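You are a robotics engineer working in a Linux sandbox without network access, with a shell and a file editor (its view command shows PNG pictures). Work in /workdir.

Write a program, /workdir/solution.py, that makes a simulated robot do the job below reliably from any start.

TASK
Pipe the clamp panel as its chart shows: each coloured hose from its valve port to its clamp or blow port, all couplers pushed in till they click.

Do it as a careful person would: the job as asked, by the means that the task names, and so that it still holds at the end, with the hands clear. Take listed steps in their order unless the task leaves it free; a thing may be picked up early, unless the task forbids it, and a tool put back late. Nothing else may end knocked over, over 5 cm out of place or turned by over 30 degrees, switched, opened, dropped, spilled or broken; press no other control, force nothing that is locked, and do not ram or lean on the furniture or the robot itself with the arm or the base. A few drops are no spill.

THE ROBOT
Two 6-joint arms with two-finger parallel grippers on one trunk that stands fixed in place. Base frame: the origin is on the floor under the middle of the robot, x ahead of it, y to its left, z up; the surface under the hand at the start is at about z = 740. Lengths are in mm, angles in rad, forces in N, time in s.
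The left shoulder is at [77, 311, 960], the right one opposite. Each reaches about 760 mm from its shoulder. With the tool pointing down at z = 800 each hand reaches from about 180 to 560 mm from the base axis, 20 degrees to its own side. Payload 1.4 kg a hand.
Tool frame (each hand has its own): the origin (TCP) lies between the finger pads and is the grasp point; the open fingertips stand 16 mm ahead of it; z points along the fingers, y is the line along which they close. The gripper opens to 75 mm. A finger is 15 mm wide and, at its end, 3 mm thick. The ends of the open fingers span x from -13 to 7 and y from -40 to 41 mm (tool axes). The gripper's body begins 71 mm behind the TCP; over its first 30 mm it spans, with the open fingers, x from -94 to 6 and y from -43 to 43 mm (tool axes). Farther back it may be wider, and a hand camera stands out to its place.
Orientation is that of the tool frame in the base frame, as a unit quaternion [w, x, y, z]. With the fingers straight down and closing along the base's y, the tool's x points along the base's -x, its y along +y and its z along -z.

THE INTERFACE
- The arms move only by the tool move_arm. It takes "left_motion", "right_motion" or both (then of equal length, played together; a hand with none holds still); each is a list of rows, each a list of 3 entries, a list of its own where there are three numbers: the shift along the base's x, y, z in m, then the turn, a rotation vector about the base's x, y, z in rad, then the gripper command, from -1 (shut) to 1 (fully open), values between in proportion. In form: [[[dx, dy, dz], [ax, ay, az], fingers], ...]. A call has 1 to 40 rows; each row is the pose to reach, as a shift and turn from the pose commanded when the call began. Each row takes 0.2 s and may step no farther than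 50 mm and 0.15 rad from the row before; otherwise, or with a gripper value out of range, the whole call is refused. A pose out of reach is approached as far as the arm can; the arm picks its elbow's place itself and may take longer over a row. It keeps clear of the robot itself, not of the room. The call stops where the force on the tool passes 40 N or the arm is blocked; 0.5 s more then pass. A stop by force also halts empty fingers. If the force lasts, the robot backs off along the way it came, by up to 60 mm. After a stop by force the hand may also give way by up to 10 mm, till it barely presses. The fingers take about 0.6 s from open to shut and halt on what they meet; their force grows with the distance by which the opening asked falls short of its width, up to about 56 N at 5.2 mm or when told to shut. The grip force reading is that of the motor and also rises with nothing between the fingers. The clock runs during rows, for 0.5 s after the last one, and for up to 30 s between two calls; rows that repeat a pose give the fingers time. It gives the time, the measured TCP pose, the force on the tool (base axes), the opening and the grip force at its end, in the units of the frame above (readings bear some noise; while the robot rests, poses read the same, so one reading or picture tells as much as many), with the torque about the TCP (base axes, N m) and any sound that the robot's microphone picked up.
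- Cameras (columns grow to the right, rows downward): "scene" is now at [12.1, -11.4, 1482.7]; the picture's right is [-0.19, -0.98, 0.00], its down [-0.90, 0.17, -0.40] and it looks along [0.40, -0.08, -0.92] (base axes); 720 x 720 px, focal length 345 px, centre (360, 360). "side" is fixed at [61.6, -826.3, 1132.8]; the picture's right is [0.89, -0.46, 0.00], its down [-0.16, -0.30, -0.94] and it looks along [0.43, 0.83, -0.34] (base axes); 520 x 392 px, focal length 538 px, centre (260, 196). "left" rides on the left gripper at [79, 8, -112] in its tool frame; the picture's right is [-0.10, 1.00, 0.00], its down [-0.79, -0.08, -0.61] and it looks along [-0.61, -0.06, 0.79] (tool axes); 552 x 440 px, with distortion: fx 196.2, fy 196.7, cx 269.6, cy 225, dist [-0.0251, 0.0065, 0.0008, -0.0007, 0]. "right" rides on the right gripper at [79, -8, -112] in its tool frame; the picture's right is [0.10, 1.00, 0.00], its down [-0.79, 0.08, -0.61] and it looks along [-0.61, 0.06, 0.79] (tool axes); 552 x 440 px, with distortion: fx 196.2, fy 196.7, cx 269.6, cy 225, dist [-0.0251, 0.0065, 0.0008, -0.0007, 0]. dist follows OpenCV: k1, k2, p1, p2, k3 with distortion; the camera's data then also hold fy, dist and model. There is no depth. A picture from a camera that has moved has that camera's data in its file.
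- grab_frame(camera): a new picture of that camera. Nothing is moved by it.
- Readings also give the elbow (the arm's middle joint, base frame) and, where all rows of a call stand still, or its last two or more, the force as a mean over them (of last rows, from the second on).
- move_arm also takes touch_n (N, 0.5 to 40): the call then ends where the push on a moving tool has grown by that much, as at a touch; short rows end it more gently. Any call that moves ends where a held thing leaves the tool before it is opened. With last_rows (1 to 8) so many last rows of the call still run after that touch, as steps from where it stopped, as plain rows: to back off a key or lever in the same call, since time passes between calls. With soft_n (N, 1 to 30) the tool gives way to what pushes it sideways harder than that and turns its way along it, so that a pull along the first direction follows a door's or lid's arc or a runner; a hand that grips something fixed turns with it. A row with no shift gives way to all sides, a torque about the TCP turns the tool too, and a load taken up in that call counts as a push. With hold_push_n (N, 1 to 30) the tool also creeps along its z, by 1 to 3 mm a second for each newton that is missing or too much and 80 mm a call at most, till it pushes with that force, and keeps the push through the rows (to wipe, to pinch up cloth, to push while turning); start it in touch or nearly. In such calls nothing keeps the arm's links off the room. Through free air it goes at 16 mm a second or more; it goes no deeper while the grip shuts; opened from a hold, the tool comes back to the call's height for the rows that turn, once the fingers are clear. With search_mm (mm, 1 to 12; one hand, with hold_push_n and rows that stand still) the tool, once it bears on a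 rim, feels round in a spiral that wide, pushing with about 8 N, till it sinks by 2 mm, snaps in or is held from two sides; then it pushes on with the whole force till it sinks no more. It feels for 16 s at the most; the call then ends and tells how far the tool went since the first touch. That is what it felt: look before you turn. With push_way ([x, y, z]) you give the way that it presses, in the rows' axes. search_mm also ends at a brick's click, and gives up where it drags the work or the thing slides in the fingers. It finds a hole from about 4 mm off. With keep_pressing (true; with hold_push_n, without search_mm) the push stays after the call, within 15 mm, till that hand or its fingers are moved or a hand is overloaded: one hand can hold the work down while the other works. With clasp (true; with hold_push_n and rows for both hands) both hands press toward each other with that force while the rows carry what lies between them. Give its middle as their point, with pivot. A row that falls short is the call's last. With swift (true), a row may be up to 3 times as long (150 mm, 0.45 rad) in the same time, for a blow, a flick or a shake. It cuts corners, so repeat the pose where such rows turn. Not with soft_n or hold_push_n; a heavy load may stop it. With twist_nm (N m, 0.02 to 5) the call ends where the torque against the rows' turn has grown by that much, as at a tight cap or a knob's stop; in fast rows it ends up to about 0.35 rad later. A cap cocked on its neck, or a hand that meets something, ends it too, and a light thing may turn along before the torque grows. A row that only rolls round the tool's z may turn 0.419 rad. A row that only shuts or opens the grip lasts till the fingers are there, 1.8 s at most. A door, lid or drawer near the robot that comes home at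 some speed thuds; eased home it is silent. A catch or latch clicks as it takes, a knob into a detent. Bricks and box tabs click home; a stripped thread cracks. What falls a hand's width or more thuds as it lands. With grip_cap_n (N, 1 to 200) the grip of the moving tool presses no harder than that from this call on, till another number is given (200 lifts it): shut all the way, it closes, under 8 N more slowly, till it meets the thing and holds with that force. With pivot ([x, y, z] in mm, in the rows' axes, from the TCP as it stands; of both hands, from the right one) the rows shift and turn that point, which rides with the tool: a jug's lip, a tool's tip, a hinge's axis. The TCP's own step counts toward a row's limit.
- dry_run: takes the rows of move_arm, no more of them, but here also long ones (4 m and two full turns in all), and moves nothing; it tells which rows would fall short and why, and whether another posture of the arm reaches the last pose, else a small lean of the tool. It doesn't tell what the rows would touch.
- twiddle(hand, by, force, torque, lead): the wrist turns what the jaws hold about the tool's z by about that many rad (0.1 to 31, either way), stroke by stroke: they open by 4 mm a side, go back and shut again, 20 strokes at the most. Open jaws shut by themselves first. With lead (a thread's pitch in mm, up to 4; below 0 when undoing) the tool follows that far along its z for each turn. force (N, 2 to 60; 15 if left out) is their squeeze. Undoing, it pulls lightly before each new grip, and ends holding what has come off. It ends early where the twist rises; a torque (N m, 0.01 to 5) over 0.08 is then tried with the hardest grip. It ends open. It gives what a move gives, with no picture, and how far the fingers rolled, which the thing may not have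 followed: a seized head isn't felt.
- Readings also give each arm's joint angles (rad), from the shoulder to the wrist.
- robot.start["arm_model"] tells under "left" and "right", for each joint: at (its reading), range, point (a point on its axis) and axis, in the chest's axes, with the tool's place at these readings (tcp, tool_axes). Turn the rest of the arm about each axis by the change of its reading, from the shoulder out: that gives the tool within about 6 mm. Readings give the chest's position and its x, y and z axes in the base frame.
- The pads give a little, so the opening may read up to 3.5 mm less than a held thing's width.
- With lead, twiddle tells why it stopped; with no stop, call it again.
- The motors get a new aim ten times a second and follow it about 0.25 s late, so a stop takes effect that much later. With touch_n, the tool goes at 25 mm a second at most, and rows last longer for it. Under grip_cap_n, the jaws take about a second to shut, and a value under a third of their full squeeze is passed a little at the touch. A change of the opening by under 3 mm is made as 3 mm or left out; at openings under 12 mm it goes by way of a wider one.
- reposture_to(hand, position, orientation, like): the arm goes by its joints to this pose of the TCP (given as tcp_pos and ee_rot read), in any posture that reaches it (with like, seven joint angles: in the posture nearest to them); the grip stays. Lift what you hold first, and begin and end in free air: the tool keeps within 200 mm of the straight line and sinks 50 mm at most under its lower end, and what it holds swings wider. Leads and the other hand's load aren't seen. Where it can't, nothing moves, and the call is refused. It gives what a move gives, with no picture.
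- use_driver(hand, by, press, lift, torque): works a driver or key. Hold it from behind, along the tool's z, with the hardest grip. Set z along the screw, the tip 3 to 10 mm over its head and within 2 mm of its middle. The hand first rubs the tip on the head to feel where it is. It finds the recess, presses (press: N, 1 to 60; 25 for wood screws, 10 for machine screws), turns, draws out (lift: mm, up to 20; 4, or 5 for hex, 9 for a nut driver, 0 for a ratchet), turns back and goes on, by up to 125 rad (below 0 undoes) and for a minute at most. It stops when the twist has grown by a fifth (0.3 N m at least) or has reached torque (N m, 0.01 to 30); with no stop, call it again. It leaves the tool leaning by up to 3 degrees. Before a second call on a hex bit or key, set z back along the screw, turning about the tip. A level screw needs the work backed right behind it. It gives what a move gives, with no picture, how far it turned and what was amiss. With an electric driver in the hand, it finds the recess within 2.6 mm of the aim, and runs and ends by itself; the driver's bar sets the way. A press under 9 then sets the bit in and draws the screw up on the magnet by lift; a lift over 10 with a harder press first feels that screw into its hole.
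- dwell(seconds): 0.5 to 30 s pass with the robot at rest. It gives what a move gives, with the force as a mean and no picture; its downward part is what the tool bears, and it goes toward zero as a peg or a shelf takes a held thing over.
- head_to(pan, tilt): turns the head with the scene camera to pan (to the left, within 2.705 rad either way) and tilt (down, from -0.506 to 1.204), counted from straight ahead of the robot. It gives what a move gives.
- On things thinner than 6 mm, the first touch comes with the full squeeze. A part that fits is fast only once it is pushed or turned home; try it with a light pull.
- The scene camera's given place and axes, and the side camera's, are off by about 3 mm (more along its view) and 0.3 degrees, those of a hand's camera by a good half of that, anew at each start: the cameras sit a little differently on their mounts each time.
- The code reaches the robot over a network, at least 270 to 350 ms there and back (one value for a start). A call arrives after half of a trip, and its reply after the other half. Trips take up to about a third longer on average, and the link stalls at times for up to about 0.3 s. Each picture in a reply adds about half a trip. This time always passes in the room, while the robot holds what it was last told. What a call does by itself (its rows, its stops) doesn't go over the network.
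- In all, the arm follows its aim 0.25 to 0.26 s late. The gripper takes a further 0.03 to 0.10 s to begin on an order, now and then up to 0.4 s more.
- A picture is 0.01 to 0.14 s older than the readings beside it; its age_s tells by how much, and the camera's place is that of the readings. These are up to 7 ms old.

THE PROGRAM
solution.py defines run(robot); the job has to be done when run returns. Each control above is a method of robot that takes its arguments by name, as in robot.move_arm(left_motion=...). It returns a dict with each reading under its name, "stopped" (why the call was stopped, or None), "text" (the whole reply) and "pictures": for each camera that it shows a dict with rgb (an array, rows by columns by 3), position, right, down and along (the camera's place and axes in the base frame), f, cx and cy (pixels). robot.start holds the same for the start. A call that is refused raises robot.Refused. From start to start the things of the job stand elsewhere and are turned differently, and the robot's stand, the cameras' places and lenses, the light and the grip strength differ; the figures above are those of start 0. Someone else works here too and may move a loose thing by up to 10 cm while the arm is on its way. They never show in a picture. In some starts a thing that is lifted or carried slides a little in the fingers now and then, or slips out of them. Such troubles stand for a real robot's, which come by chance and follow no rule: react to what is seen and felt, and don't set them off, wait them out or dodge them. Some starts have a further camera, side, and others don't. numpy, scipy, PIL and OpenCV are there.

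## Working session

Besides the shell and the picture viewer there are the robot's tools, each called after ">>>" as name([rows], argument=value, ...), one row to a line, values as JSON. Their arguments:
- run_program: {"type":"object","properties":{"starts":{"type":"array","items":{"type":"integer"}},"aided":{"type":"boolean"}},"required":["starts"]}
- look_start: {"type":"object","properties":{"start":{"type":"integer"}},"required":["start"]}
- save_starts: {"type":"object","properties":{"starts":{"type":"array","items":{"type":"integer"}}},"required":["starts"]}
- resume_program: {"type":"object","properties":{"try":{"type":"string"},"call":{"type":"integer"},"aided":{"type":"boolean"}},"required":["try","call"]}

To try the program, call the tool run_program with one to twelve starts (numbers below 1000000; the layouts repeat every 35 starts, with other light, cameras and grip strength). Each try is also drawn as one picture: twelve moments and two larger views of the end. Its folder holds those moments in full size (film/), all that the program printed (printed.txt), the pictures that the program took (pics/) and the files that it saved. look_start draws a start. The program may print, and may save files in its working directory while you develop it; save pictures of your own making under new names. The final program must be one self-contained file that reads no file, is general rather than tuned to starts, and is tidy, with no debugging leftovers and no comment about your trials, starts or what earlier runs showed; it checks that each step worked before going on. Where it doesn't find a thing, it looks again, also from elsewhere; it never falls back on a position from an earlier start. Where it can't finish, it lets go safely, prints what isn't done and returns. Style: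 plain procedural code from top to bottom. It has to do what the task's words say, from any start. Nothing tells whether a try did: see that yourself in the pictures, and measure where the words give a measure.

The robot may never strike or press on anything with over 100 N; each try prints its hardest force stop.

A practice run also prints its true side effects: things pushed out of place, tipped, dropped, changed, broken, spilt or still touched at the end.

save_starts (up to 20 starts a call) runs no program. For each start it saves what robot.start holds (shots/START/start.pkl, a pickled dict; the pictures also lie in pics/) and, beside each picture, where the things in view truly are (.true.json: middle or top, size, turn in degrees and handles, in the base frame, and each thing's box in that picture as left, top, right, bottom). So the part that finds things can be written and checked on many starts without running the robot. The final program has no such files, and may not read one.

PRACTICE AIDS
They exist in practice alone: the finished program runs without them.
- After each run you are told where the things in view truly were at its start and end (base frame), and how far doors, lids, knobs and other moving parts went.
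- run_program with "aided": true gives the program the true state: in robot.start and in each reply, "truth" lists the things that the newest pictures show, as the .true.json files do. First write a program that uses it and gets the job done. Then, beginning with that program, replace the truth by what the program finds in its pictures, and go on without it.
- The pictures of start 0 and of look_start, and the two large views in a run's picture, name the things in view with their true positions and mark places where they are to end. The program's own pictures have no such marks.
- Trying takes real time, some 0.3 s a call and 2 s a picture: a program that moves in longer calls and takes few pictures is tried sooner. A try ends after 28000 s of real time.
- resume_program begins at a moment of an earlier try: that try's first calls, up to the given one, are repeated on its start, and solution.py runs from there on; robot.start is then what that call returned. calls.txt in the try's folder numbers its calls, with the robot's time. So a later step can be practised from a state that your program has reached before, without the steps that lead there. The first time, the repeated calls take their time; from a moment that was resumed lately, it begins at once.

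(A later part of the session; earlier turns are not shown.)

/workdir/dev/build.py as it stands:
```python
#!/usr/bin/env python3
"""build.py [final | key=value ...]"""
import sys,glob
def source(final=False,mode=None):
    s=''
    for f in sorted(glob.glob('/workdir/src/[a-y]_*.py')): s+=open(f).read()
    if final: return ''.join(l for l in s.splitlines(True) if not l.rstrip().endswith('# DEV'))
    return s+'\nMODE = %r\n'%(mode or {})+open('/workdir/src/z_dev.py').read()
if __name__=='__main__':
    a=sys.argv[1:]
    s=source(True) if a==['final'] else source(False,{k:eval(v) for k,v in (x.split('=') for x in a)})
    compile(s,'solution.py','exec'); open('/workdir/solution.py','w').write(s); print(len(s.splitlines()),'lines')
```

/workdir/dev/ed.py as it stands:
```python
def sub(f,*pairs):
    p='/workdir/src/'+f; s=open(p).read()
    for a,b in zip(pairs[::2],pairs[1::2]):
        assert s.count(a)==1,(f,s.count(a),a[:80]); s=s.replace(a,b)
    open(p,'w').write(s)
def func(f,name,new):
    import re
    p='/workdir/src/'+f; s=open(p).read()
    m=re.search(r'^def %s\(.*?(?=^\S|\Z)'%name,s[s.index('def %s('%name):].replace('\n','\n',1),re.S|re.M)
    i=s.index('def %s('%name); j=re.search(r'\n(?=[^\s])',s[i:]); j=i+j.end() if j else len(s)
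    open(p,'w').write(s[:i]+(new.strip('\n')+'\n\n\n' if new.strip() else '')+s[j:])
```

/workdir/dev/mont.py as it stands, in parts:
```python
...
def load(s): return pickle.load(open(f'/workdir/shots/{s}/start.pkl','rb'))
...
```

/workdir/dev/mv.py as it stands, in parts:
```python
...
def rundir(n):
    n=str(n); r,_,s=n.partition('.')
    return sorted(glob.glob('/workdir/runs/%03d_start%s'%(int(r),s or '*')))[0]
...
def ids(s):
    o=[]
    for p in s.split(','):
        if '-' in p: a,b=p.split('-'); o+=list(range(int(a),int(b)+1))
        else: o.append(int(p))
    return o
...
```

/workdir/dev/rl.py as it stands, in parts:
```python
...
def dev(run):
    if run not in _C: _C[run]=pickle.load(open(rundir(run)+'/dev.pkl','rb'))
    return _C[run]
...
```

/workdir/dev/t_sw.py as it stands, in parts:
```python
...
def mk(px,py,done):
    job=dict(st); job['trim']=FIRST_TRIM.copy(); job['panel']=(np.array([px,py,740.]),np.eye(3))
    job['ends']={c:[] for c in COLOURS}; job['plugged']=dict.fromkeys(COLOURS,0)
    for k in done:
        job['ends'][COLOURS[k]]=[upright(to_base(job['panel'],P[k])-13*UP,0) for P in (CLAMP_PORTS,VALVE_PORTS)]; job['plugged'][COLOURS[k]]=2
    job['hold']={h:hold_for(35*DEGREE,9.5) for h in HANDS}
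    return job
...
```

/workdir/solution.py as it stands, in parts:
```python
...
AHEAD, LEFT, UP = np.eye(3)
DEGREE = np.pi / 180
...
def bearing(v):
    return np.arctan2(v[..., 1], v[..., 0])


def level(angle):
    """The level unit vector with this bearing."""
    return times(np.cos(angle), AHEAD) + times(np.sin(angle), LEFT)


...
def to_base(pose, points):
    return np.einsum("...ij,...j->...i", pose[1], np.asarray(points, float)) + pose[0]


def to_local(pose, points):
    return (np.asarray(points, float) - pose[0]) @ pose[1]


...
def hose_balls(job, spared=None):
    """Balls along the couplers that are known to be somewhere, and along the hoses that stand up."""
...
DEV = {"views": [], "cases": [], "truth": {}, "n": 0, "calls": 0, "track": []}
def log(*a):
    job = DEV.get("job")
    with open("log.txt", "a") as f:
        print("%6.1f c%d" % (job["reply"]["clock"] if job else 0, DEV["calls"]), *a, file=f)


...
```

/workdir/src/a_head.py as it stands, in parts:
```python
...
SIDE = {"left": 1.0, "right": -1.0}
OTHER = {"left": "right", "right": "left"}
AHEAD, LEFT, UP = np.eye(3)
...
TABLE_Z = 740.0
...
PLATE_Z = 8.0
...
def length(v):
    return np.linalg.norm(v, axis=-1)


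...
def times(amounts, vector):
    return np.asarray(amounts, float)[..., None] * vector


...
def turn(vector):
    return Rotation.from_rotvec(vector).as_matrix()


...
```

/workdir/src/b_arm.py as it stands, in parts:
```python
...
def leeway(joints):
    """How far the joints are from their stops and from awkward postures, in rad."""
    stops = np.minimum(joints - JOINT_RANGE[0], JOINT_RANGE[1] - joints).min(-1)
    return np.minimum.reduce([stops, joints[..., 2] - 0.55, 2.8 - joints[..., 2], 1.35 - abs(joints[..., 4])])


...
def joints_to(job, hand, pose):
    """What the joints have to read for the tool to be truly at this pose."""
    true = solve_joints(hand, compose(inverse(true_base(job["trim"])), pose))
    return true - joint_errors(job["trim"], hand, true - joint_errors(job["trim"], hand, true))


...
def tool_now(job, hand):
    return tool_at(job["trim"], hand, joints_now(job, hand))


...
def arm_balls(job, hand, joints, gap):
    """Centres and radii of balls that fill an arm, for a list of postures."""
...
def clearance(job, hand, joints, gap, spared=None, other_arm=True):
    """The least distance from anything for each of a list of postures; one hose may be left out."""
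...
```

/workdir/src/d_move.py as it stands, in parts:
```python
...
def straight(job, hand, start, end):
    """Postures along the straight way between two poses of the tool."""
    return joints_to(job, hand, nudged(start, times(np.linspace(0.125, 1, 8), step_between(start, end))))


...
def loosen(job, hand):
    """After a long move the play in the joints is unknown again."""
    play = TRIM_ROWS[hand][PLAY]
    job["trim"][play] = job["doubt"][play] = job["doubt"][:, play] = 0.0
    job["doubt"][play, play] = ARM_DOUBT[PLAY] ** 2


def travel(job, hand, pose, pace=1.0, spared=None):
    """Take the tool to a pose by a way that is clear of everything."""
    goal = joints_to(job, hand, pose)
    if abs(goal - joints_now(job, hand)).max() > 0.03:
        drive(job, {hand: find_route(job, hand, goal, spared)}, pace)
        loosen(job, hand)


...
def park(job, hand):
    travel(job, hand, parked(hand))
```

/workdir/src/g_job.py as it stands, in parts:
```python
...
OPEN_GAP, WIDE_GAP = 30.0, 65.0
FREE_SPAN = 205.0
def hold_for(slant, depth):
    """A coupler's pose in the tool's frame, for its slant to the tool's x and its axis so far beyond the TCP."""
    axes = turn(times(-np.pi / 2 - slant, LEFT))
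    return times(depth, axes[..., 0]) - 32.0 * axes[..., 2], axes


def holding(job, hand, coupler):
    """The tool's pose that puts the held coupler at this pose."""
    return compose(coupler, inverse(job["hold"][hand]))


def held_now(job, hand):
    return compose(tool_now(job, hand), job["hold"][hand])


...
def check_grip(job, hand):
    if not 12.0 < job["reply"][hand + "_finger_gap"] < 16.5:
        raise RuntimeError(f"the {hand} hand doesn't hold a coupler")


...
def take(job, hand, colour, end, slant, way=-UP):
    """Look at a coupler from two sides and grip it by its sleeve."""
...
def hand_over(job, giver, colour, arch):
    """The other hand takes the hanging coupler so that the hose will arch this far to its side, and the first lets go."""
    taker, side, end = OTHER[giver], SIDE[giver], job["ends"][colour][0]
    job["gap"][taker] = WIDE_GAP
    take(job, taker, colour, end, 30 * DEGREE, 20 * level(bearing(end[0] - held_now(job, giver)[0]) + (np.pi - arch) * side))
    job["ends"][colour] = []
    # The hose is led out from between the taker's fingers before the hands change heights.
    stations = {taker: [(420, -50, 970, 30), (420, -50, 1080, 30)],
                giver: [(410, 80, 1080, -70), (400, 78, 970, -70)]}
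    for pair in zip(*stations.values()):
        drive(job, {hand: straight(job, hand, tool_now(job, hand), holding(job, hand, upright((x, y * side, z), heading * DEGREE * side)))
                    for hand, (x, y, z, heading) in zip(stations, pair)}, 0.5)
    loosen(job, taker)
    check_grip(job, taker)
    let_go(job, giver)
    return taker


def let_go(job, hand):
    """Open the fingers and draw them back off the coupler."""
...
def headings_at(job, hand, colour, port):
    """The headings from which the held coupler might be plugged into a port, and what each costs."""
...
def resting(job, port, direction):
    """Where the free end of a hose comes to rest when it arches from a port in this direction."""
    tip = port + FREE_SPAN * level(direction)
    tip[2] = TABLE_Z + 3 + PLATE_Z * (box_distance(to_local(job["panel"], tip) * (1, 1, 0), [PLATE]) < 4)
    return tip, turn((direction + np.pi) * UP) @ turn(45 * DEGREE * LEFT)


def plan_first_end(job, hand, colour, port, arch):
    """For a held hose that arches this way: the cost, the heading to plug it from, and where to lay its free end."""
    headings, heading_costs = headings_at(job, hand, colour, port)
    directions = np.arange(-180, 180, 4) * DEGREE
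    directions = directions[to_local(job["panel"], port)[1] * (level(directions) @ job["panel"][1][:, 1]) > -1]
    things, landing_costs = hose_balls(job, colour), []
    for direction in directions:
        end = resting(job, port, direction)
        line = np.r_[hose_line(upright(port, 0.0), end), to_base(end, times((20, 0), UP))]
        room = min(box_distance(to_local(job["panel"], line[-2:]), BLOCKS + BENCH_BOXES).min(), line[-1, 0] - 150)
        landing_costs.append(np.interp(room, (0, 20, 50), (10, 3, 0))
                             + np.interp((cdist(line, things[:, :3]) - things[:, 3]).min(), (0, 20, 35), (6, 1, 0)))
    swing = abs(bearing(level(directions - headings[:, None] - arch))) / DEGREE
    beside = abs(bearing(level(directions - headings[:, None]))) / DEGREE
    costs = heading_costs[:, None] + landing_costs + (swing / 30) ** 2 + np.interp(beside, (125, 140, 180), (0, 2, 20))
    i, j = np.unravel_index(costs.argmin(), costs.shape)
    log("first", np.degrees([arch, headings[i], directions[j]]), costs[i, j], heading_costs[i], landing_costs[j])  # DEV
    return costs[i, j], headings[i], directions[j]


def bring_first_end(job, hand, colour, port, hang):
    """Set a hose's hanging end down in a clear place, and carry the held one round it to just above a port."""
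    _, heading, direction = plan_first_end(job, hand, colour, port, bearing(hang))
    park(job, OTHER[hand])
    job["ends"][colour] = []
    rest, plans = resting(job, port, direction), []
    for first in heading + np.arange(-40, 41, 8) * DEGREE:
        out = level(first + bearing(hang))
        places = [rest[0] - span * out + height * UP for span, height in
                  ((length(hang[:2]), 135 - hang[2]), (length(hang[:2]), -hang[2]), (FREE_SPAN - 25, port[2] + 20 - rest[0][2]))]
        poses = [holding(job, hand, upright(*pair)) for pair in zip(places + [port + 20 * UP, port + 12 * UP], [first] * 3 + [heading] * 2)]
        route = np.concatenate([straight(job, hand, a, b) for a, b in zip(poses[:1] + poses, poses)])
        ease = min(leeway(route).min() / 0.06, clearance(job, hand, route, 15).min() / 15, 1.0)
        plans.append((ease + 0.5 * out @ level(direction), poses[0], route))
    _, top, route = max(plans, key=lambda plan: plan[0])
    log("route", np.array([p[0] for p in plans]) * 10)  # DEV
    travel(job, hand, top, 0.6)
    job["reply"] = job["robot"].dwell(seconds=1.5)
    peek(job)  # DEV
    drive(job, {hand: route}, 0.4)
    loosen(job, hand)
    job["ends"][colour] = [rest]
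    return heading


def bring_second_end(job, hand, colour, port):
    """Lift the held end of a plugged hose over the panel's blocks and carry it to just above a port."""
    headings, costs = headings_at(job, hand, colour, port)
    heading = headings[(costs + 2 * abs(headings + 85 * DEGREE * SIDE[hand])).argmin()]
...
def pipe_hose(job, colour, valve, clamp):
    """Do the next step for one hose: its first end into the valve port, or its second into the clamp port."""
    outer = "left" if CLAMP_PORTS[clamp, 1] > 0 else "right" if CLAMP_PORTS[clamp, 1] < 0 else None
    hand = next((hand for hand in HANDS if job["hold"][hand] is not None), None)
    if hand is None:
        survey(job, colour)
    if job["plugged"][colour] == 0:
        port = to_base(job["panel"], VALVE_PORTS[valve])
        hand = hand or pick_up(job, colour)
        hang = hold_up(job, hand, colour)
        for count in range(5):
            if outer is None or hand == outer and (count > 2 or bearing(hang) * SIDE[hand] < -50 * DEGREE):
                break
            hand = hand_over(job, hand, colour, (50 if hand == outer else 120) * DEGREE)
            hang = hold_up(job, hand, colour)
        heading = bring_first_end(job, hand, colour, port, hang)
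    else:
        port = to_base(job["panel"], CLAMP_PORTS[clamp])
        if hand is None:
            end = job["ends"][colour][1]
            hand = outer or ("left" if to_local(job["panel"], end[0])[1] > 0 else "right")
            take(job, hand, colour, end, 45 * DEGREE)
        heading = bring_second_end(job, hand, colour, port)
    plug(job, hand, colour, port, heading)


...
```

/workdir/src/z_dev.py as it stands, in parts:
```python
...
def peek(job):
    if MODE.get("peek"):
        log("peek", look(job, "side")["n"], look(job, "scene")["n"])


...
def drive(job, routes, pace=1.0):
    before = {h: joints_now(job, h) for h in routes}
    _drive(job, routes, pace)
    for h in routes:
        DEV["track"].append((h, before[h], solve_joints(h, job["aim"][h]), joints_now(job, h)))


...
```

```bash
cd /workdir/dev; ./lq 024 | grep -v "case held\|push 14\| take \|pick_up\| plug " | tail -n +13
```

```text
 200.0 c100    push 18 reached 15.4 [-2.1  7.9] true (([  0. ,   0. , -14.5]), 0) F [2.0, -3.3, 13.6]
 214.9 c105 STEP green 0
 214.9 c108 survey green [(([267.9, 293.3,   8. ]), ([-1. ,  0.1,  0. ])), (([-50.9, 318.7,   8. ]), ([ 1. , -0.1,  0. ]))]
 214.9 c109 peek 42
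 233.8 c117    grip 14.6 60.0 [-1.4 -0.4 32.1] [24.1  0.  23.9] [-0.  0. -1.] -4.3
 249.5 c124 arch [ 128.7   24.  -109.1] 11.0
 249.5 c124 hand_over left green
 271.1 c132    grip 15.0 59.7 [-1.4 -0.1 32.5] [24.2  0.  22.1] [0.8 0.6 0.1] -45.3
 289.2 c142 arch [ 27.8 105.6 -92.5] 75.0
 289.2 c142 first [  75.3  106.  -180. ] 1.4089684648724088 0.0 1.407217025756836
 303.4 c147 peek 53 54
 347.8 c165 STEP green 1
 347.8 c168 survey green [(([ 70. , -45. ,  33.5]), ([0., 0., 1.])), (([-108.8,  -61.7,    8.2]), ([0.2, 0.3, 0.9]))]
 347.8 c169 peek 62
 366.4 c177    grip 0.0 45.6 [ 2.3  0.5 32.1] [11.8  0.  31.9] [ 0.5  0.8 -0.3] -1.7
 366.4 c177 TROUBLE the right hand doesn't hold a coupler
 366.4 c179 peek 65 66
 375.9 c182 STEP green 1
 375.9 c185 survey green [(([ 70. , -45. ,  33.5]), ([0., 0., 1.])), (([-113.3,  -40.4,    8.2]), ([0.3, 0.2, 0.9]))]
 375.9 c186 peek 70
 395.9 c194    grip 15.0 60.1 [-1.1  0.9 31.9] [15.9  0.  29.3] [ 0.4  0.8 -0.3] -4.7
 395.9 c194 second 90.0 [0.]
 433.9 c215    push 18 reached 12.8 [-0.9 -4.6] true (([  0. ,   0. , -14.5]), 0) F [-1.3, -0.9, 21.1]
 449.4 c220 STEP black 0
 449.4 c223 survey black [(([262.9, 236.3,   8. ]), ([-1. ,  0.1,  0. ])), (([-55.9, 263.7,   8. ]), ([ 1. , -0.1,  0. ]))]
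 449.4 c224 peek 82
 468.0 c232    grip 14.6 60.4 [-0.1 -0.4 32.3] [24.1  0.  23.9] [ 0.  0. -1.] -4.3
 483.4 c239 arch [ 126.7   35.8 -112.3] 16.0
 483.4 c239 hand_over left black
 505.3 c247    grip 15.2 60.1 [-1.8  0.8 30.8] [24.2  0.  22.1] [0.7 0.7 0.2] -45.2
 523.8 c257 arch [ 31.2  99.  -91.5] 73.0
 523.8 c257 first [  72.5  102.  -176. ] 1.682744717749666 0.0 1.5831143459066623
 538.2 c262 peek 93 94
 580.9 c281 STEP black 1
 580.9 c284 survey black [(([ 70. , -90. ,  33.5]), ([0., 0., 1.])), (([-93.8, -89.8,   7.9]), ([0. , 0.3, 1. ]))]
 580.9 c285 peek 102
 580.9 c285 TROUBLE the right hand can't get at the black coupler
 580.9 c287 peek 103 104
 580.9 c287 STEP black 1
 580.9 c290 survey black [(([ 70. , -90. ,  33.5]), ([0., 0., 1.])), (([-93.8, -89.8,   7.9]), ([0. , 0.3, 1. ]))]
 580.9 c291 peek 108
 580.9 c291 TROUBLE the right hand can't get at the black coupler
 580.9 c293 peek 109 110
 580.9 c296 survey red [(([ 174.1, -349.8,    8. ]), ([-1. ,  0.3,  0. ])), (([-129.9, -250.4,    8. ]), ([ 0.9, -0.3,  0. ]))]
 580.9 c297 peek 114
```

```bash
cd /workdir/src; PYTHONPATH=../dev python3 - <<'E'
from ed import *
f='g_job.py'
func(f,'plan_first_end','''
def plan_first_end(job, hand, colour, port, arch):
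    """For a held hose that arches this way: the heading to plug it from, and the direction to lay its free end in."""
    headings, heading_costs = headings_at(job, hand, colour, port)
    directions = np.arange(-180, 180, 3) * DEGREE
    sleeves = np.array([to_base(resting(job, port, direction), 20 * UP) for direction in directions])
    beside, things = to_local(job["panel"], sleeves)[:, 1], hose_balls(job, colour)
    landing_costs = (np.interp(abs(beside), (0, 160, 185), (100, 8, 0)) + 100 * (beside * to_local(job["panel"], port)[1] < -1)
                     + np.interp((cdist(sleeves, things[:, :3]) - things[:, 3]).min(1), (0, 20, 35), (6, 1, 0)))
    turned = directions - headings[:, None]
    costs = (heading_costs[:, None] + landing_costs + (bearing(level(turned - arch)) / 0.5) ** 2
             + np.interp(abs(bearing(level(turned))) / DEGREE, (125, 140, 180), (0, 2, 20)))
    i, j = np.unravel_index(costs.argmin(), costs.shape)
    log("first", np.degrees([arch, headings[i], directions[j]]), costs[i, j], heading_costs[i], landing_costs[j])  # DEV
    return headings[i], directions[j]
''')
sub(f,'_, heading, direction = plan_first_end','heading, direction = plan_first_end')
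E
cd ../dev; cat > res.py <<'E'
#!/usr/bin/env python3
"""res.py RUN CALL [k=v..] : build a solution that resumes with the state that RUN had at that STEP"""
import sys,pickle
from build import source
from mv import rundir
st=pickle.load(open(rundir(sys.argv[1])+'/dev.pkl','rb'))['states'][int(sys.argv[2])]
s=source(False,{k:eval(v) for k,v in (x.split('=') for x in sys.argv[3:])})
s+='''
def begin(robot):
    job=pickle.loads(%r); job.update(robot=robot,reply=robot.start); DEV["job"]=job
    job["reply"]=robot.dwell(seconds=0.5); DEV["calls"]+=%s
    return job
'''%(st,sys.argv[2])
open('/workdir/solution.py','w').write(s)
E
python3 res.py 024 105 truth=1 peek=1
```

```text
(no output)
```

>>> resume_program(try="024_start12", call=105, aided=true)

```text
start 12: the program ran to its end; ended at 366 s after 83 calls; force stops 0; side effects: none; picture: runs/025_start12/film.png
truly, at the start (base frame, mm): red air hose middle [371.0, -314.0, 745.0]; red coupler middle [505.0, -354.0, 748.0], turned -108.0 degrees; red coupler middle [239.0, -267.0, 748.0], turned -108.0 degrees; blue air hose middle [387.0, 180.0, 745.0]; blue coupler middle [527.0, 166.0, 748.0], turned -94.0 degrees; blue coupler middle [247.0, 186.0, 748.0], turned -94.0 degrees; yellow air hose middle [378.0, -236.0, 745.0]; yellow coupler middle [515.0, -267.0, 748.0], turned -104.0 degrees; yellow coupler middle [244.0, -197.0, 748.0], turned -104.0 degrees; green air hose middle [459.0, 300.0, 745.0]; green coupler middle [598.0, 285.0, 748.0], turned -95.0 degrees; green coupler middle [319.0, 307.0, 748.0], turned -95.0 degrees; black air hose middle [453.0, 245.0, 745.0]; black coupler middle [593.0, 228.0, 748.0], turned -95.0 degrees; black coupler middle [314.0, 252.0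, 748.0], turned -95.0 degrees; black knurled nut middle [290.0, -455.0, 748.0], turned -90.0 degrees
truly, at the end (base frame, mm): red air hose middle [371.0, -314.0, 745.0]; red coupler middle [505.0, -354.0, 748.0], turned -108.0 degrees; red coupler middle [239.0, -267.0, 748.0], turned -108.0 degrees; blue air hose middle [387.0, 177.0, 745.0]; blue coupler middle [527.0, 165.0, 748.0], turned -91.0 degrees; blue coupler middle [247.0, 187.0, 748.0], turned -96.0 degrees; yellow air hose middle [348.0, -9.0, 864.0]; yellow coupler middle [280.0, -10.0, 794.0], turned -46.0 degrees; yellow coupler middle [420.0, -10.0, 795.0], turned 6.0 degrees; green air hose middle [348.0, -73.0, 836.0]; green coupler middle [420.0, -55.0, 794.0], turned -28.0 degrees; green coupler middle [314.0, -127.0, 763.0], turned -108.0 degrees; black air hose middle [453.0, 245.0, 745.0]; black coupler middle [593.0, 228.0, 748.0], turned -95.0 degrees; black coupler middle [314.0, 252.0, 748.0], turned -95.0 degrees; black knurled nut middle [290.0, -455.0, 748.0], turned -90.0 degrees
plugged {'red': 0, 'blue': 0, 'yellow': 2, 'green': 1, 'black': 0} clock 355.7
```

```bash
cd /workdir/dev; ./lq 025 | grep -v "case held\|push 14\| take \|pick_up\| plug "
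```

```text
 216.3 c106 STEP green 0
 216.3 c109 survey green [(([267.9, 293.3,   8. ]), ([-1. ,  0.1,  0. ])), (([-50.9, 318.7,   8. ]), ([ 1. , -0.1,  0. ]))]
 216.3 c110 peek 4
 236.4 c118    grip 14.6 59.7 [-0.4 -0.3 32.7] [24.1  0.  23.9] [-0. -0. -1.] -4.3
 252.1 c125 arch [ 129.2   25.6 -109.8] 11.0
 252.1 c125 hand_over left green
 271.2 c133    grip 15.1 59.9 [-1.5  0.9 32.2] [24.2  0.  22.1] [0.7 0.7 0.1] -45.3
 289.7 c143 arch [ 29.9 102.8 -92.1] 74.0
 289.7 c143 first [  73.8  110.  -132. ] 2.385356670288995 0.0 0.0
 303.8 c148 peek 15 16
 355.7 c172 STEP green 1
 355.7 c175 survey green [(([ 70. , -45. ,  33.5]), ([0., 0., 1.])), (([ -24.9, -126.5,    9.4]), ([-0.6,  0.5,  0.7]))]
 355.7 c176 peek 26
 355.7 c176 TROUBLE the right hand can't get at the green coupler
 355.7 c178 peek 27 28
 355.7 c178 STEP green 1
 355.7 c181 survey green [(([ 70. , -45. ,  33.5]), ([0., 0., 1.])), (([ -24.9, -126.5,    9.4]), ([-0.6,  0.5,  0.7]))]
 355.7 c182 peek 32
 355.7 c182 TROUBLE the right hand can't get at the green coupler
 355.7 c184 peek 33 34
 355.7 c187 survey red [(([ 174.1, -349.8,    8. ]), ([-1. ,  0.3,  0. ])), (([-129.9, -250.4,    8. ]), ([ 0.9, -0.3,  0. ]))]
 355.7 c188 peek 38
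```

```bash
cd /workdir/dev; cat > tr.py <<'E'
from rl import *
run,col=sys.argv[1],sys.argv[2]; d=dev(run); P=np.r_[d['state']['panel'][0]].round(-1)
for n in ids(sys.argv[3]):
    v=d['views'][n-1]
    print(n,v['camera'],*[(np.array(t['centre'])-P,t['tilt']) for t in v['truth'] if t['name']==col+' coupler'])
E
python3 tr.py 025 green 15-26 | sed 's/array//g'; python3 rl.py 025 15,16,17,21,23,26 3 1.0; grep route ../runs/025*/log.txt
```

```text
15 side (([  28., -260.,  249.]), 1) (([ -67., -201.,  156.]), 22)
16 scene (([  28., -260.,  249.]), 1) (([ -67., -202.,  156.]), 22)
17 left (([ 71., -57.,  77.]), 1) (([ -38., -127.,   23.]), 46)
18 right (([ 71., -57.,  77.]), 1) (([ -38., -127.,   23.]), 46)
19 left (([ 71., -56.,  74.]), 1) (([ -38., -127.,   23.]), 48)
20 right (([ 71., -56.,  74.]), 1) (([ -38., -127.,   23.]), 48)
21 left (([ 69., -55.,  72.]), 0) (([ -38., -127.,   23.]), 48)
22 right (([ 69., -55.,  72.]), 0) (([ -38., -127.,   23.]), 48)
23 scene (([ 70., -55.,  54.]), 0) (([ -36., -127.,   23.]), 47)
24 left (([ 70., -55.,  54.]), 0) (([ -36., -127.,   23.]), 47)
25 right (([ 70., -55.,  54.]), 0) (([ -36., -127.,   23.]), 47)
26 side (([ 70., -55.,  54.]), 0) (([ -36., -127.,   23.]), 47)
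 295.4 c144 route [   9.4   11.2   -3.1  -28.9  -52.9  -75.2  -95.8 -115.2 -133.7 -152.1 -172.5]
```

View /workdir/view/a.png

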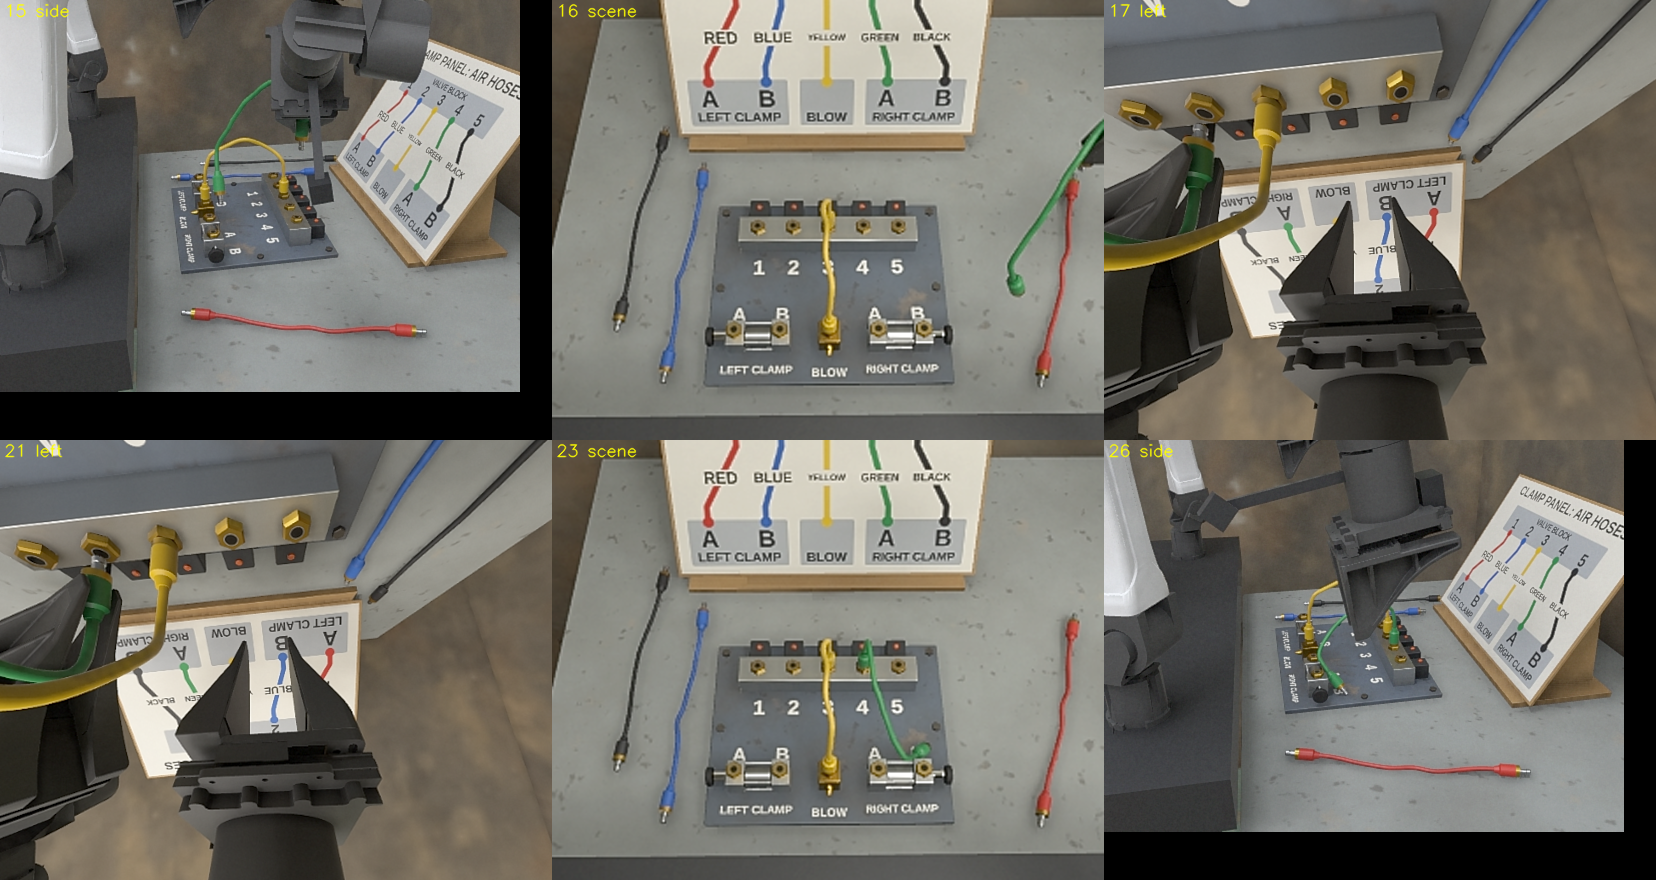

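```bash
cd /workdir/src; PYTHONPATH=../dev python3 - <<'E'
from ed import *
f='g_job.py'
sub(f,'[(420, -50, 970, 30), (420, -50, 1080, 30)]','[(420, -50, 975, 55), (420, -50, 1005, 20), (420, -50, 1040, 0), (420, -50, 1080, 0)]',
'[(410, 80, 1080, -70), (400, 78, 970, -70)]','[(330, 57, 1075, -50), (325, 63, 1045, -50), (330, 57, 1010, -50), (340, 45, 975, -50)]')
E
cd ../dev; python3 res.py 024 105 truth=1 peek=1
```

```text
(no output)
```

>>> resume_program(try="024_start12", call=105, aided=true)

```text
start 12: the program ran to its end; ended at 1021 s after 376 calls; force stops 0; side effects: none; picture: runs/026_start12/film.png
truly, at the start (base frame, mm): red air hose middle [371.0, -314.0, 745.0]; red coupler middle [505.0, -354.0, 748.0], turned -108.0 degrees; red coupler middle [239.0, -267.0, 748.0], turned -108.0 degrees; blue air hose middle [387.0, 180.0, 745.0]; blue coupler middle [527.0, 166.0, 748.0], turned -94.0 degrees; blue coupler middle [247.0, 186.0, 748.0], turned -94.0 degrees; yellow air hose middle [378.0, -236.0, 745.0]; yellow coupler middle [515.0, -267.0, 748.0], turned -104.0 degrees; yellow coupler middle [244.0, -197.0, 748.0], turned -104.0 degrees; green air hose middle [459.0, 300.0, 745.0]; green coupler middle [598.0, 285.0, 748.0], turned -95.0 degrees; green coupler middle [319.0, 307.0, 748.0], turned -95.0 degrees; black air hose middle [453.0, 245.0, 745.0]; black coupler middle [593.0, 228.0, 748.0], turned -95.0 degrees; black coupler middle [314.0, 252.0, 748.0], turned -95.0 degrees; black knurled nut middle [290.0, -455.0, 748.0], turned -90.0 degrees
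truly, at the end (base frame, mm): red air hose middle [371.0, -314.0, 745.0]; red coupler middle [505.0, -354.0, 748.0], turned -108.0 degrees; red coupler middle [239.0, -267.0, 748.0], turned -108.0 degrees; blue air hose middle [363.0, 46.0, 829.0]; blue coupler middle [385.0, 66.0, 760.0], turned 44.0 degrees; blue coupler middle [420.0, 35.0, 794.0], turned 95.0 degrees; yellow air hose middle [348.0, -9.0, 864.0]; yellow coupler middle [280.0, -10.0, 794.0], turned -46.0 degrees; yellow coupler middle [420.0, -10.0, 795.0], turned 6.0 degrees; green air hose middle [348.0, -58.0, 861.0]; green coupler middle [420.0, -55.0, 794.0], turned -29.0 degrees; green coupler middle [280.0, -68.0, 794.0], turned 107.0 degrees; black air hose middle [349.0, -107.0, 861.0]; black coupler middle [420.0, -100.0, 795.0], turned -33.0 degrees; black coupler middle [280.0, -122.0, 795.0], turned 81.0 degrees; black knurled nut middle [290.0, -455.0, 748.0], turned -90.0 degrees
plugged {'red': 0, 'blue': 1, 'yellow': 2, 'green': 2, 'black': 2} clock 1011.2
```

```bash
cd /workdir/dev; ./lq 026 | grep -v "case held\|push 14\| take \|pick_up\| plug "
```

```text
 216.3 c106 STEP green 0
 216.3 c109 survey green [(([267.9, 293.3,   8. ]), ([-1. ,  0.1,  0. ])), (([-50.9, 318.7,   8. ]), ([ 1. , -0.1,  0. ]))]
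 216.3 c110 peek 4
 236.3 c118    grip 14.6 59.3 [ 0.6  0.4 32.3] [24.1  0.  23.9] [-0.  0. -1.] -4.3
 252.1 c125 arch [ 130.7   24.4 -110.3] 11.0
 252.1 c125 hand_over left green
 271.2 c133    grip 15.0 60.3 [-0.7  0.3 32.4] [24.2  0.  22.1] [0.7 0.7 0.1] -45.1
 294.5 c145 arch [-31.6  76.4 -65.5] 112.0
 294.5 c145 first [ 112.5  110.  -132. ] 0.037189163062495374 0.0 0.0
 308.8 c150 peek 15 16
 352.4 c169 STEP green 1
 352.4 c172 survey green [(([ 70. , -45. ,  33.5]), ([0., 0., 1.])), (([  12.4, -123.9,    8.5]), ([-0.2, -0.5,  0.9]))]
 352.4 c173 peek 24
 365.9 c177    look 26 right False 5/16 [0. 0. 0.] [0. 0. 0.]
 374.3 c181    grip 14.4 60.2 [ 0.5 -0.2 32.8] [17.7  0.  27.6] [ 0.7 -0.7 -0.2] -4.9
 374.3 c181 second 90.0 [0.]
 401.1 c192    look 30 right False 8/24 [0. 0. 0.] [0. 0. 0.]
 414.3 c198    push 18 reached 13.3 [-1.1 -3.9] true (([  0. ,   0. , -14.5]), 1) F [-0.7, 1.9, 14.7]
 430.9 c203 STEP black 0
 430.9 c206 survey black [(([262.9, 236.3,   8. ]), ([-1. ,  0.1,  0. ])), (([-55.9, 263.7,   8. ]), ([ 1. , -0.1,  0. ]))]
 430.9 c207 peek 34
 449.5 c215    grip 14.6 59.6 [-0.1  0.4 31.8] [24.1  0.  23.9] [-0.  0. -1.] -4.3
 464.9 c222 arch [ 125.2   35.7 -112.2] 16.0
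 464.9 c222 hand_over left black
 487.8 c230    grip 15.0 60.7 [-1.   0.8 32.2] [24.2  0.  22.1] [0.7 0.7 0.2] -45.2
 510.9 c242 arch [-33.9  80.8 -69.4] 113.0
 510.9 c242 first [ 112.8   98.  -150. ] 0.0007289854456730034 0.0 0.0
 525.3 c247 peek 45 46
 536.5 c250    look 47 left False 3/14 [0. 0. 0.] [0. 0. 0.]
 539.8 c253    look 49 left False 3/14 [0. 0. 0.] [0. 0. 0.]
 569.2 c265 STEP black 1
 569.2 c268 survey black [(([ 70. , -90. ,  33.5]), ([0., 0., 1.])), (([  -6.8, -156. ,    0.2]), ([-0.2, -0.4,  0.9]))]
 569.2 c269 peek 54
 580.2 c273    look 56 right False 2/13 [0. 0. 0.] [0. 0. 0.]
 588.8 c277    grip 13.7 59.8 [-0.3 -0.5 32.2] [15.2  0.  29. ] [ 0.6 -0.8 -0.2] -1.6
 588.8 c277 second 90.0 [0.]
 630.5 c296    push 18 reached 11.4 [ 0.2 -3.5] true (([  0. ,   0. , -12.5]), 1) F [-4.1, 0.2, 21.7]
 632.4 c297    push 22 reached 12.8 [-1.5 -4.3] true (([  0. ,   0. , -12.5]), 2) F [-2.9, 0.9, 25.1]
 634.4 c298    push 26 reached 12.4 [-2.1 -5.7] true (([  0. ,   0. , -12.5]), 2) F [-2.2, 1.3, 26.6]
 636.3 c299    push 30 reached 12.8 [-3.8 -6. ] true (([  0. ,   0. , -12.5]), 2) F [-4.7, 0.1, 33.9]
 639.2 c301    ! None stopped in row 5 (right hand): the held thing left the tool; the commanded pose is now the measured one
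 641.6 c301 TROUBLE stopped in row 5 (right hand): the held thing left the tool; the commanded pose is now the measured one
 641.6 c303 peek 63 64
 656.7 c307 STEP black 1
 656.7 c310 survey black [(([ 70. , -90. ,  33.5]), ([0., 0., 1.])), (([ -70.5, -112.5,   37. ]), ([0., 0., 1.]))]
 656.7 c311 peek 68
 678.7 c319    grip 15.0 60.2 [ 0.7  0.3 32.5] [17.7  0.  27.6] [-0.  1. -0.] -5.0
 678.7 c319 second 90.0 [0.]
 708.0 c336    push 18 reached 11.4 [-1.4 -4.9] true (([  0. ,   0. , -13.5]), 2) F [-0.1, 2.7, 15.1]
 723.6 c341 STEP blue 0
 723.6 c344 survey blue [(([197. , 174.2,   8. ]), ([-1.,  0.,  0.])), (([-122.8,  199.5,    8. ]), ([ 1. , -0.1,  0. ]))]
 723.6 c345 peek 78
 745.6 c353    grip 14.6 60.3 [-0.4  0.1 32.3] [19.6  0.  27.8] [-0.  0. -1.] -5.4
 760.4 c360 arch [ 133.2   16.9 -108.3] 7.0
 760.4 c360 hand_over left blue
 783.0 c368    grip 15.0 59.4 [ 0.6  0.2 32.7] [24.2  0.  22.1] [-0.1  1.  -0.1] -44.0
 807.3 c380 arch [ -5.9  83.5 -81.2] 94.0
 807.3 c380 hand_over right blue
 828.4 c388    grip 14.8 60.1 [-1.9  0.2 30.8] [12.6  0.  30.2] [0.9 0.4 0.3] -28.0
 856.3 c400 arch [ 47.5 -43.2 -26.4] -42.0
 856.3 c400 hand_over left blue
 877.9 c408    grip 14.7 60.1 [ 0.   0.7 31.1] [22.2  0.  24.1] [0.4 0.7 0.5] -38.8
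 902.1 c420 arch [ 23.8  21.  -88.4] 41.0
 902.1 c420 hand_over right blue
 922.7 c428    grip 14.8 60.1 [-0.3 -0.8 32.3] [24.2  0.  22.1] [1.  0.2 0.1] -44.5
 948.7 c440 arch [ -2.6 -28.4 -66.6] -95.0
 948.7 c440 first [ -95.1 -110.   132. ] 0.6362723127962445 0.0 0.0
 963.1 c445 peek 104 105
1011.2 c465 STEP blue 1
1011.2 c468 survey blue [(([70. , 45. , 33.5]), ([0., 0., 1.])), (([51.4, 70.9,  9.7]), ([-0.8,  0.3,  0.5]))]
1011.2 c469 peek 113
1011.2 c469 TROUBLE the left hand can't get at the blue coupler
1011.2 c471 peek 114 115
1011.2 c471 STEP blue 1
1011.2 c474 survey blue [(([70. , 45. , 33.5]), ([0., 0., 1.])), (([51.4, 70.9,  9.7]), ([-0.8,  0.3,  0.5]))]
1011.2 c475 peek 119
1011.2 c475 TROUBLE the left hand can't get at the blue coupler
1011.2 c477 peek 120 121
1011.2 c480 survey red [(([ 174.1, -349.8,    8. ]), ([-1. ,  0.3,  0. ])), (([-129.9, -250.4,    8. ]), ([ 0.9, -0.3,  0. ]))]
1011.2 c481 peek 125
```

```bash
cd /workdir/dev; python3 rl.py 026 15,45,104,24,54,113 3 1.05
```

```text
(no output)
```

View /workdir/view/a.png

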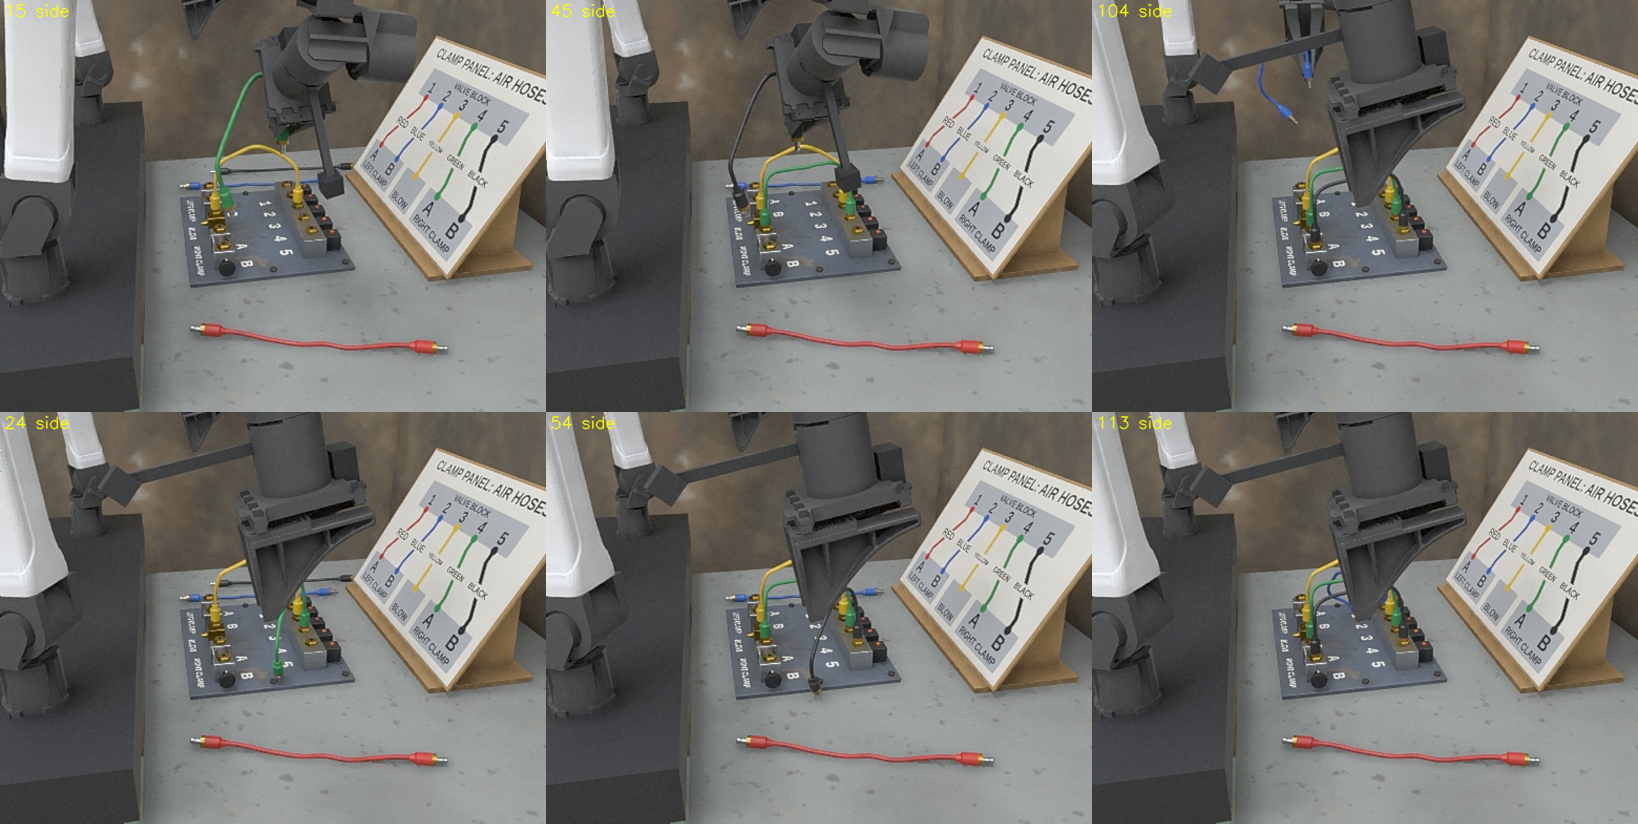

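```bash
cd /workdir/src; PYTHONPATH=../dev python3 - <<'E'
from ed import *
f='g_job.py'
func(f,'plan_first_end','')
func(f,'resting','')
func(f,'upright','''
def upright(place, heading, tilt=0.0):
    """A coupler's pose with its nipple down, for a hand with this heading; it may tilt away from the hand."""
    return np.asarray(place, float), turn(times(heading, UP)) @ turn(tilt * LEFT)
''')
func(f,'bring_first_end','''
def bring_first_end(job, hand, colour, port, hang):
    """Set a hose's hanging end down beside the ports, and carry the held one to just above its port."""
    park(job, OTHER[hand])
    job["ends"][colour] = []
    headings, costs = headings_at(job, hand, colour, port)
    outs, things = level(headings + bearing(hang)), hose_balls(job)
    landings = (port + FREE_SPAN * outs) * (1, 1, 0) + (TABLE_Z + 15) * UP
    costs += np.interp(abs(bearing(outs @ job["panel"][1])) / DEGREE, (0, 70, 115, 135, 180), (20, 2, 0, 0, 6))
    costs += np.interp(cdist(landings, things[:, :3]).min(1), (10, 45), (3, 0))
    heading, out = headings[costs.argmin()], outs[costs.argmin()]
    touch = max(TABLE_Z - hang[2] - port[2], 30)
    plans = []
    for lag in (0.0, 0.1, 0.2, 0.3, 0.4):
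        poses = [holding(job, hand, upright(port + reach * out + height * UP, heading * (1 - part * lag)))
                 for reach, height, part in ((40, touch + 135, 1), (40, touch, 0.5), (0, 22, 0), (0, 12, 0))]
        route = np.concatenate([straight(job, hand, a, b) for a, b in zip(poses[:1] + poses, poses)])
        plans.append((min(leeway(route).min() / 0.06, clearance(job, hand, route, 15).min() / 15, 1.0), poses[0], route))
    _, top, route = max(plans, key=lambda plan: plan[0])
    log("first", np.degrees([heading, bearing(out)]), costs.min(), np.array([p[0] for p in plans]))  # DEV
    travel(job, hand, top, 0.6)
    job["reply"] = job["robot"].dwell(seconds=1.0)
    peek(job)  # DEV
    drive(job, {hand: route}, 0.4)
    loosen(job, hand)
    job["ends"][colour] = [upright(np.r_[(port + (length(hang[:2]) + 30) * out)[:2], TABLE_Z + PLATE_Z], 0.0)]
    return heading
''')
func(f,'hand_over','''
def hand_over(job, giver, colour, last):
    """The other hand takes the hanging coupler, the hands change heights, and the first lets go.

    A hose keeps some of its bend. The last hand-over bends it to the taker's side, clear of the plugged hoses.
    """
    taker, side, end = OTHER[giver], SIDE[giver], job["ends"][colour][0]
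    job["gap"][taker] = WIDE_GAP
    take(job, taker, colour, end, 30 * DEGREE, 20 * level(bearing(end[0] - held_now(job, giver)[0]) + (70 if last else 110) * DEGREE * side))
    job["ends"][colour] = []
    headings = (55, 20, 5, 5, 5) if last else (85,) * 5
    stations = [(970, 135, 1070, 0), (985, 150, 1025, 10), (1005, 190, 990, 35), (1020, 220, 975, 55), (1030, 125, 945, 0)]
    for heading, (height, span, other_height, tilt) in zip(headings, stations):
        place = np.array([430, -60 * side, 0])
        poses = {taker: upright(place + height * UP, heading * DEGREE * side),
                 giver: upright(place + span * level(125 * DEGREE * side) + other_height * UP, -55 * DEGREE * side, tilt * DEGREE)}
        drive(job, {hand: straight(job, hand, tool_now(job, hand), holding(job, hand, pose)) for hand, pose in poses.items()}, 0.5)
    loosen(job, taker)
    check_grip(job, taker)
    let_go(job, giver)
    return taker
''')
sub(f,'(50 if hand == outer else 120) * DEGREE','hand != outer',
'take(job, hand, colour, end, 45 * DEGREE)','take(job, hand, colour, end, 40 * DEGREE, -UP - SIDE[hand] * LEFT)')
E
cd ../dev; cat > t_x.py <<'E'
from t_sw import *
job=mk(350,0,(2,3,4,1))
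for sg in (25,35):
  job['hold']={'left':hold_for(sg*DEGREE,9.5),'right':hold_for(30*DEGREE,7)}
  for hs in ((55,20,5,5,5),(85,)*5):
    for heading,(height,span,oh,tilt) in zip(hs,[(970, 135, 1070, 0), (985, 150, 1025, 10), (1005, 190, 990, 35), (1020, 220, 975, 55), (1030, 125, 945, 0)]):
        place=np.array([430,-60,0]); P={'right':upright(place+height*UP,heading*DEGREE),'left':upright(place+span*level(125*DEGREE)+oh*UP,-55*DEGREE,tilt*DEGREE)}
        J={h:joints_to(job,h,holding(job,h,P[h])) for h in P}; B={h:arm_balls(job,h,J[h][None],30) for h in P}
        print(sg,heading,[('%.2f'%leeway(J[h]),int(clearance(job,h,J[h],30,None,False)[0])) for h in J],(cdist(B['left'][0][0],B['right'][0][0])-B['left'][1][:,None]-B['right'][1]).min().round())
E
python3 t_x.py; python3 res.py 024 105 truth=1 peek=1
```

```text
25 55 [('0.76', 58), ('0.82', 58)] 98.0
25 20 [('0.76', 58), ('0.81', 58)] 84.0
25 5 [('0.78', 58), ('0.59', 58)] 62.0
25 5 [('0.78', 58), ('0.27', 58)] 39.0
25 5 [('0.78', 58), ('0.38', 58)] 76.0
25 85 [('0.41', 58), ('0.82', 58)] 115.0
25 85 [('0.41', 58), ('0.81', 58)] 122.0
25 85 [('0.41', 58), ('0.59', 58)] 118.0
25 85 [('0.41', 58), ('0.27', 58)] 92.0
25 85 [('0.41', 58), ('0.38', 58)] 123.0
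35 55 [('0.76', 58), ('0.90', 58)] 97.0
35 20 [('0.76', 58), ('0.81', 58)] 82.0
35 5 [('0.78', 58), ('0.38', 58)] 44.0
35 5 [('0.78', 58), ('0.06', 58)] 9.0
35 5 [('0.78', 58), ('0.57', 58)] 60.0
35 85 [('0.41', 58), ('0.90', 58)] 115.0
35 85 [('0.41', 58), ('0.81', 58)] 121.0
35 85 [('0.41', 58), ('0.38', 58)] 103.0
35 85 [('0.41', 58), ('0.06', 58)] 60.0
35 85 [('0.41', 58), ('0.57', 58)] 111.0
```

>>> resume_program(try="024_start12", call=105, aided=true)

```text
start 12: the program ran to its end; ended at 366 s after 83 calls; force stops 0; side effects: none; picture: runs/027_start12/film.png
truly, at the start (base frame, mm): red air hose middle [371.0, -314.0, 745.0]; red coupler middle [505.0, -354.0, 748.0], turned -108.0 degrees; red coupler middle [239.0, -267.0, 748.0], turned -108.0 degrees; blue air hose middle [387.0, 180.0, 745.0]; blue coupler middle [527.0, 166.0, 748.0], turned -94.0 degrees; blue coupler middle [247.0, 186.0, 748.0], turned -94.0 degrees; yellow air hose middle [378.0, -236.0, 745.0]; yellow coupler middle [515.0, -267.0, 748.0], turned -104.0 degrees; yellow coupler middle [244.0, -197.0, 748.0], turned -104.0 degrees; green air hose middle [459.0, 300.0, 745.0]; green coupler middle [598.0, 285.0, 748.0], turned -95.0 degrees; green coupler middle [319.0, 307.0, 748.0], turned -95.0 degrees; black air hose middle [453.0, 245.0, 745.0]; black coupler middle [593.0, 228.0, 748.0], turned -95.0 degrees; black coupler middle [314.0, 252.0, 748.0], turned -95.0 degrees; black knurled nut middle [290.0, -455.0, 748.0], turned -90.0 degrees
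truly, at the end (base frame, mm): red air hose middle [371.0, -314.0, 745.0]; red coupler middle [505.0, -354.0, 748.0], turned -108.0 degrees; red coupler middle [239.0, -267.0, 748.0], turned -108.0 degrees; blue air hose middle [387.0, 177.0, 745.0]; blue coupler middle [527.0, 165.0, 748.0], turned -91.0 degrees; blue coupler middle [247.0, 187.0, 748.0], turned -96.0 degrees; yellow air hose middle [346.0, -19.0, 855.0]; yellow coupler middle [280.0, -10.0, 794.0], turned -45.0 degrees; yellow coupler middle [420.0, -10.0, 795.0], turned 10.0 degrees; green air hose middle [378.0, 6.0, 844.0]; green coupler middle [420.0, -55.0, 795.0], turned -135.0 degrees; green coupler middle [332.0, 82.0, 767.0], turned -154.0 degrees; black air hose middle [453.0, 245.0, 745.0]; black coupler middle [593.0, 228.0, 748.0], turned -95.0 degrees; black coupler middle [314.0, 252.0, 748.0], turned -95.0 degrees; black knurled nut middle [290.0, -455.0, 748.0], turned -90.0 degrees
plugged {'red': 0, 'blue': 0, 'yellow': 2, 'green': 1, 'black': 0} clock 355.5
```

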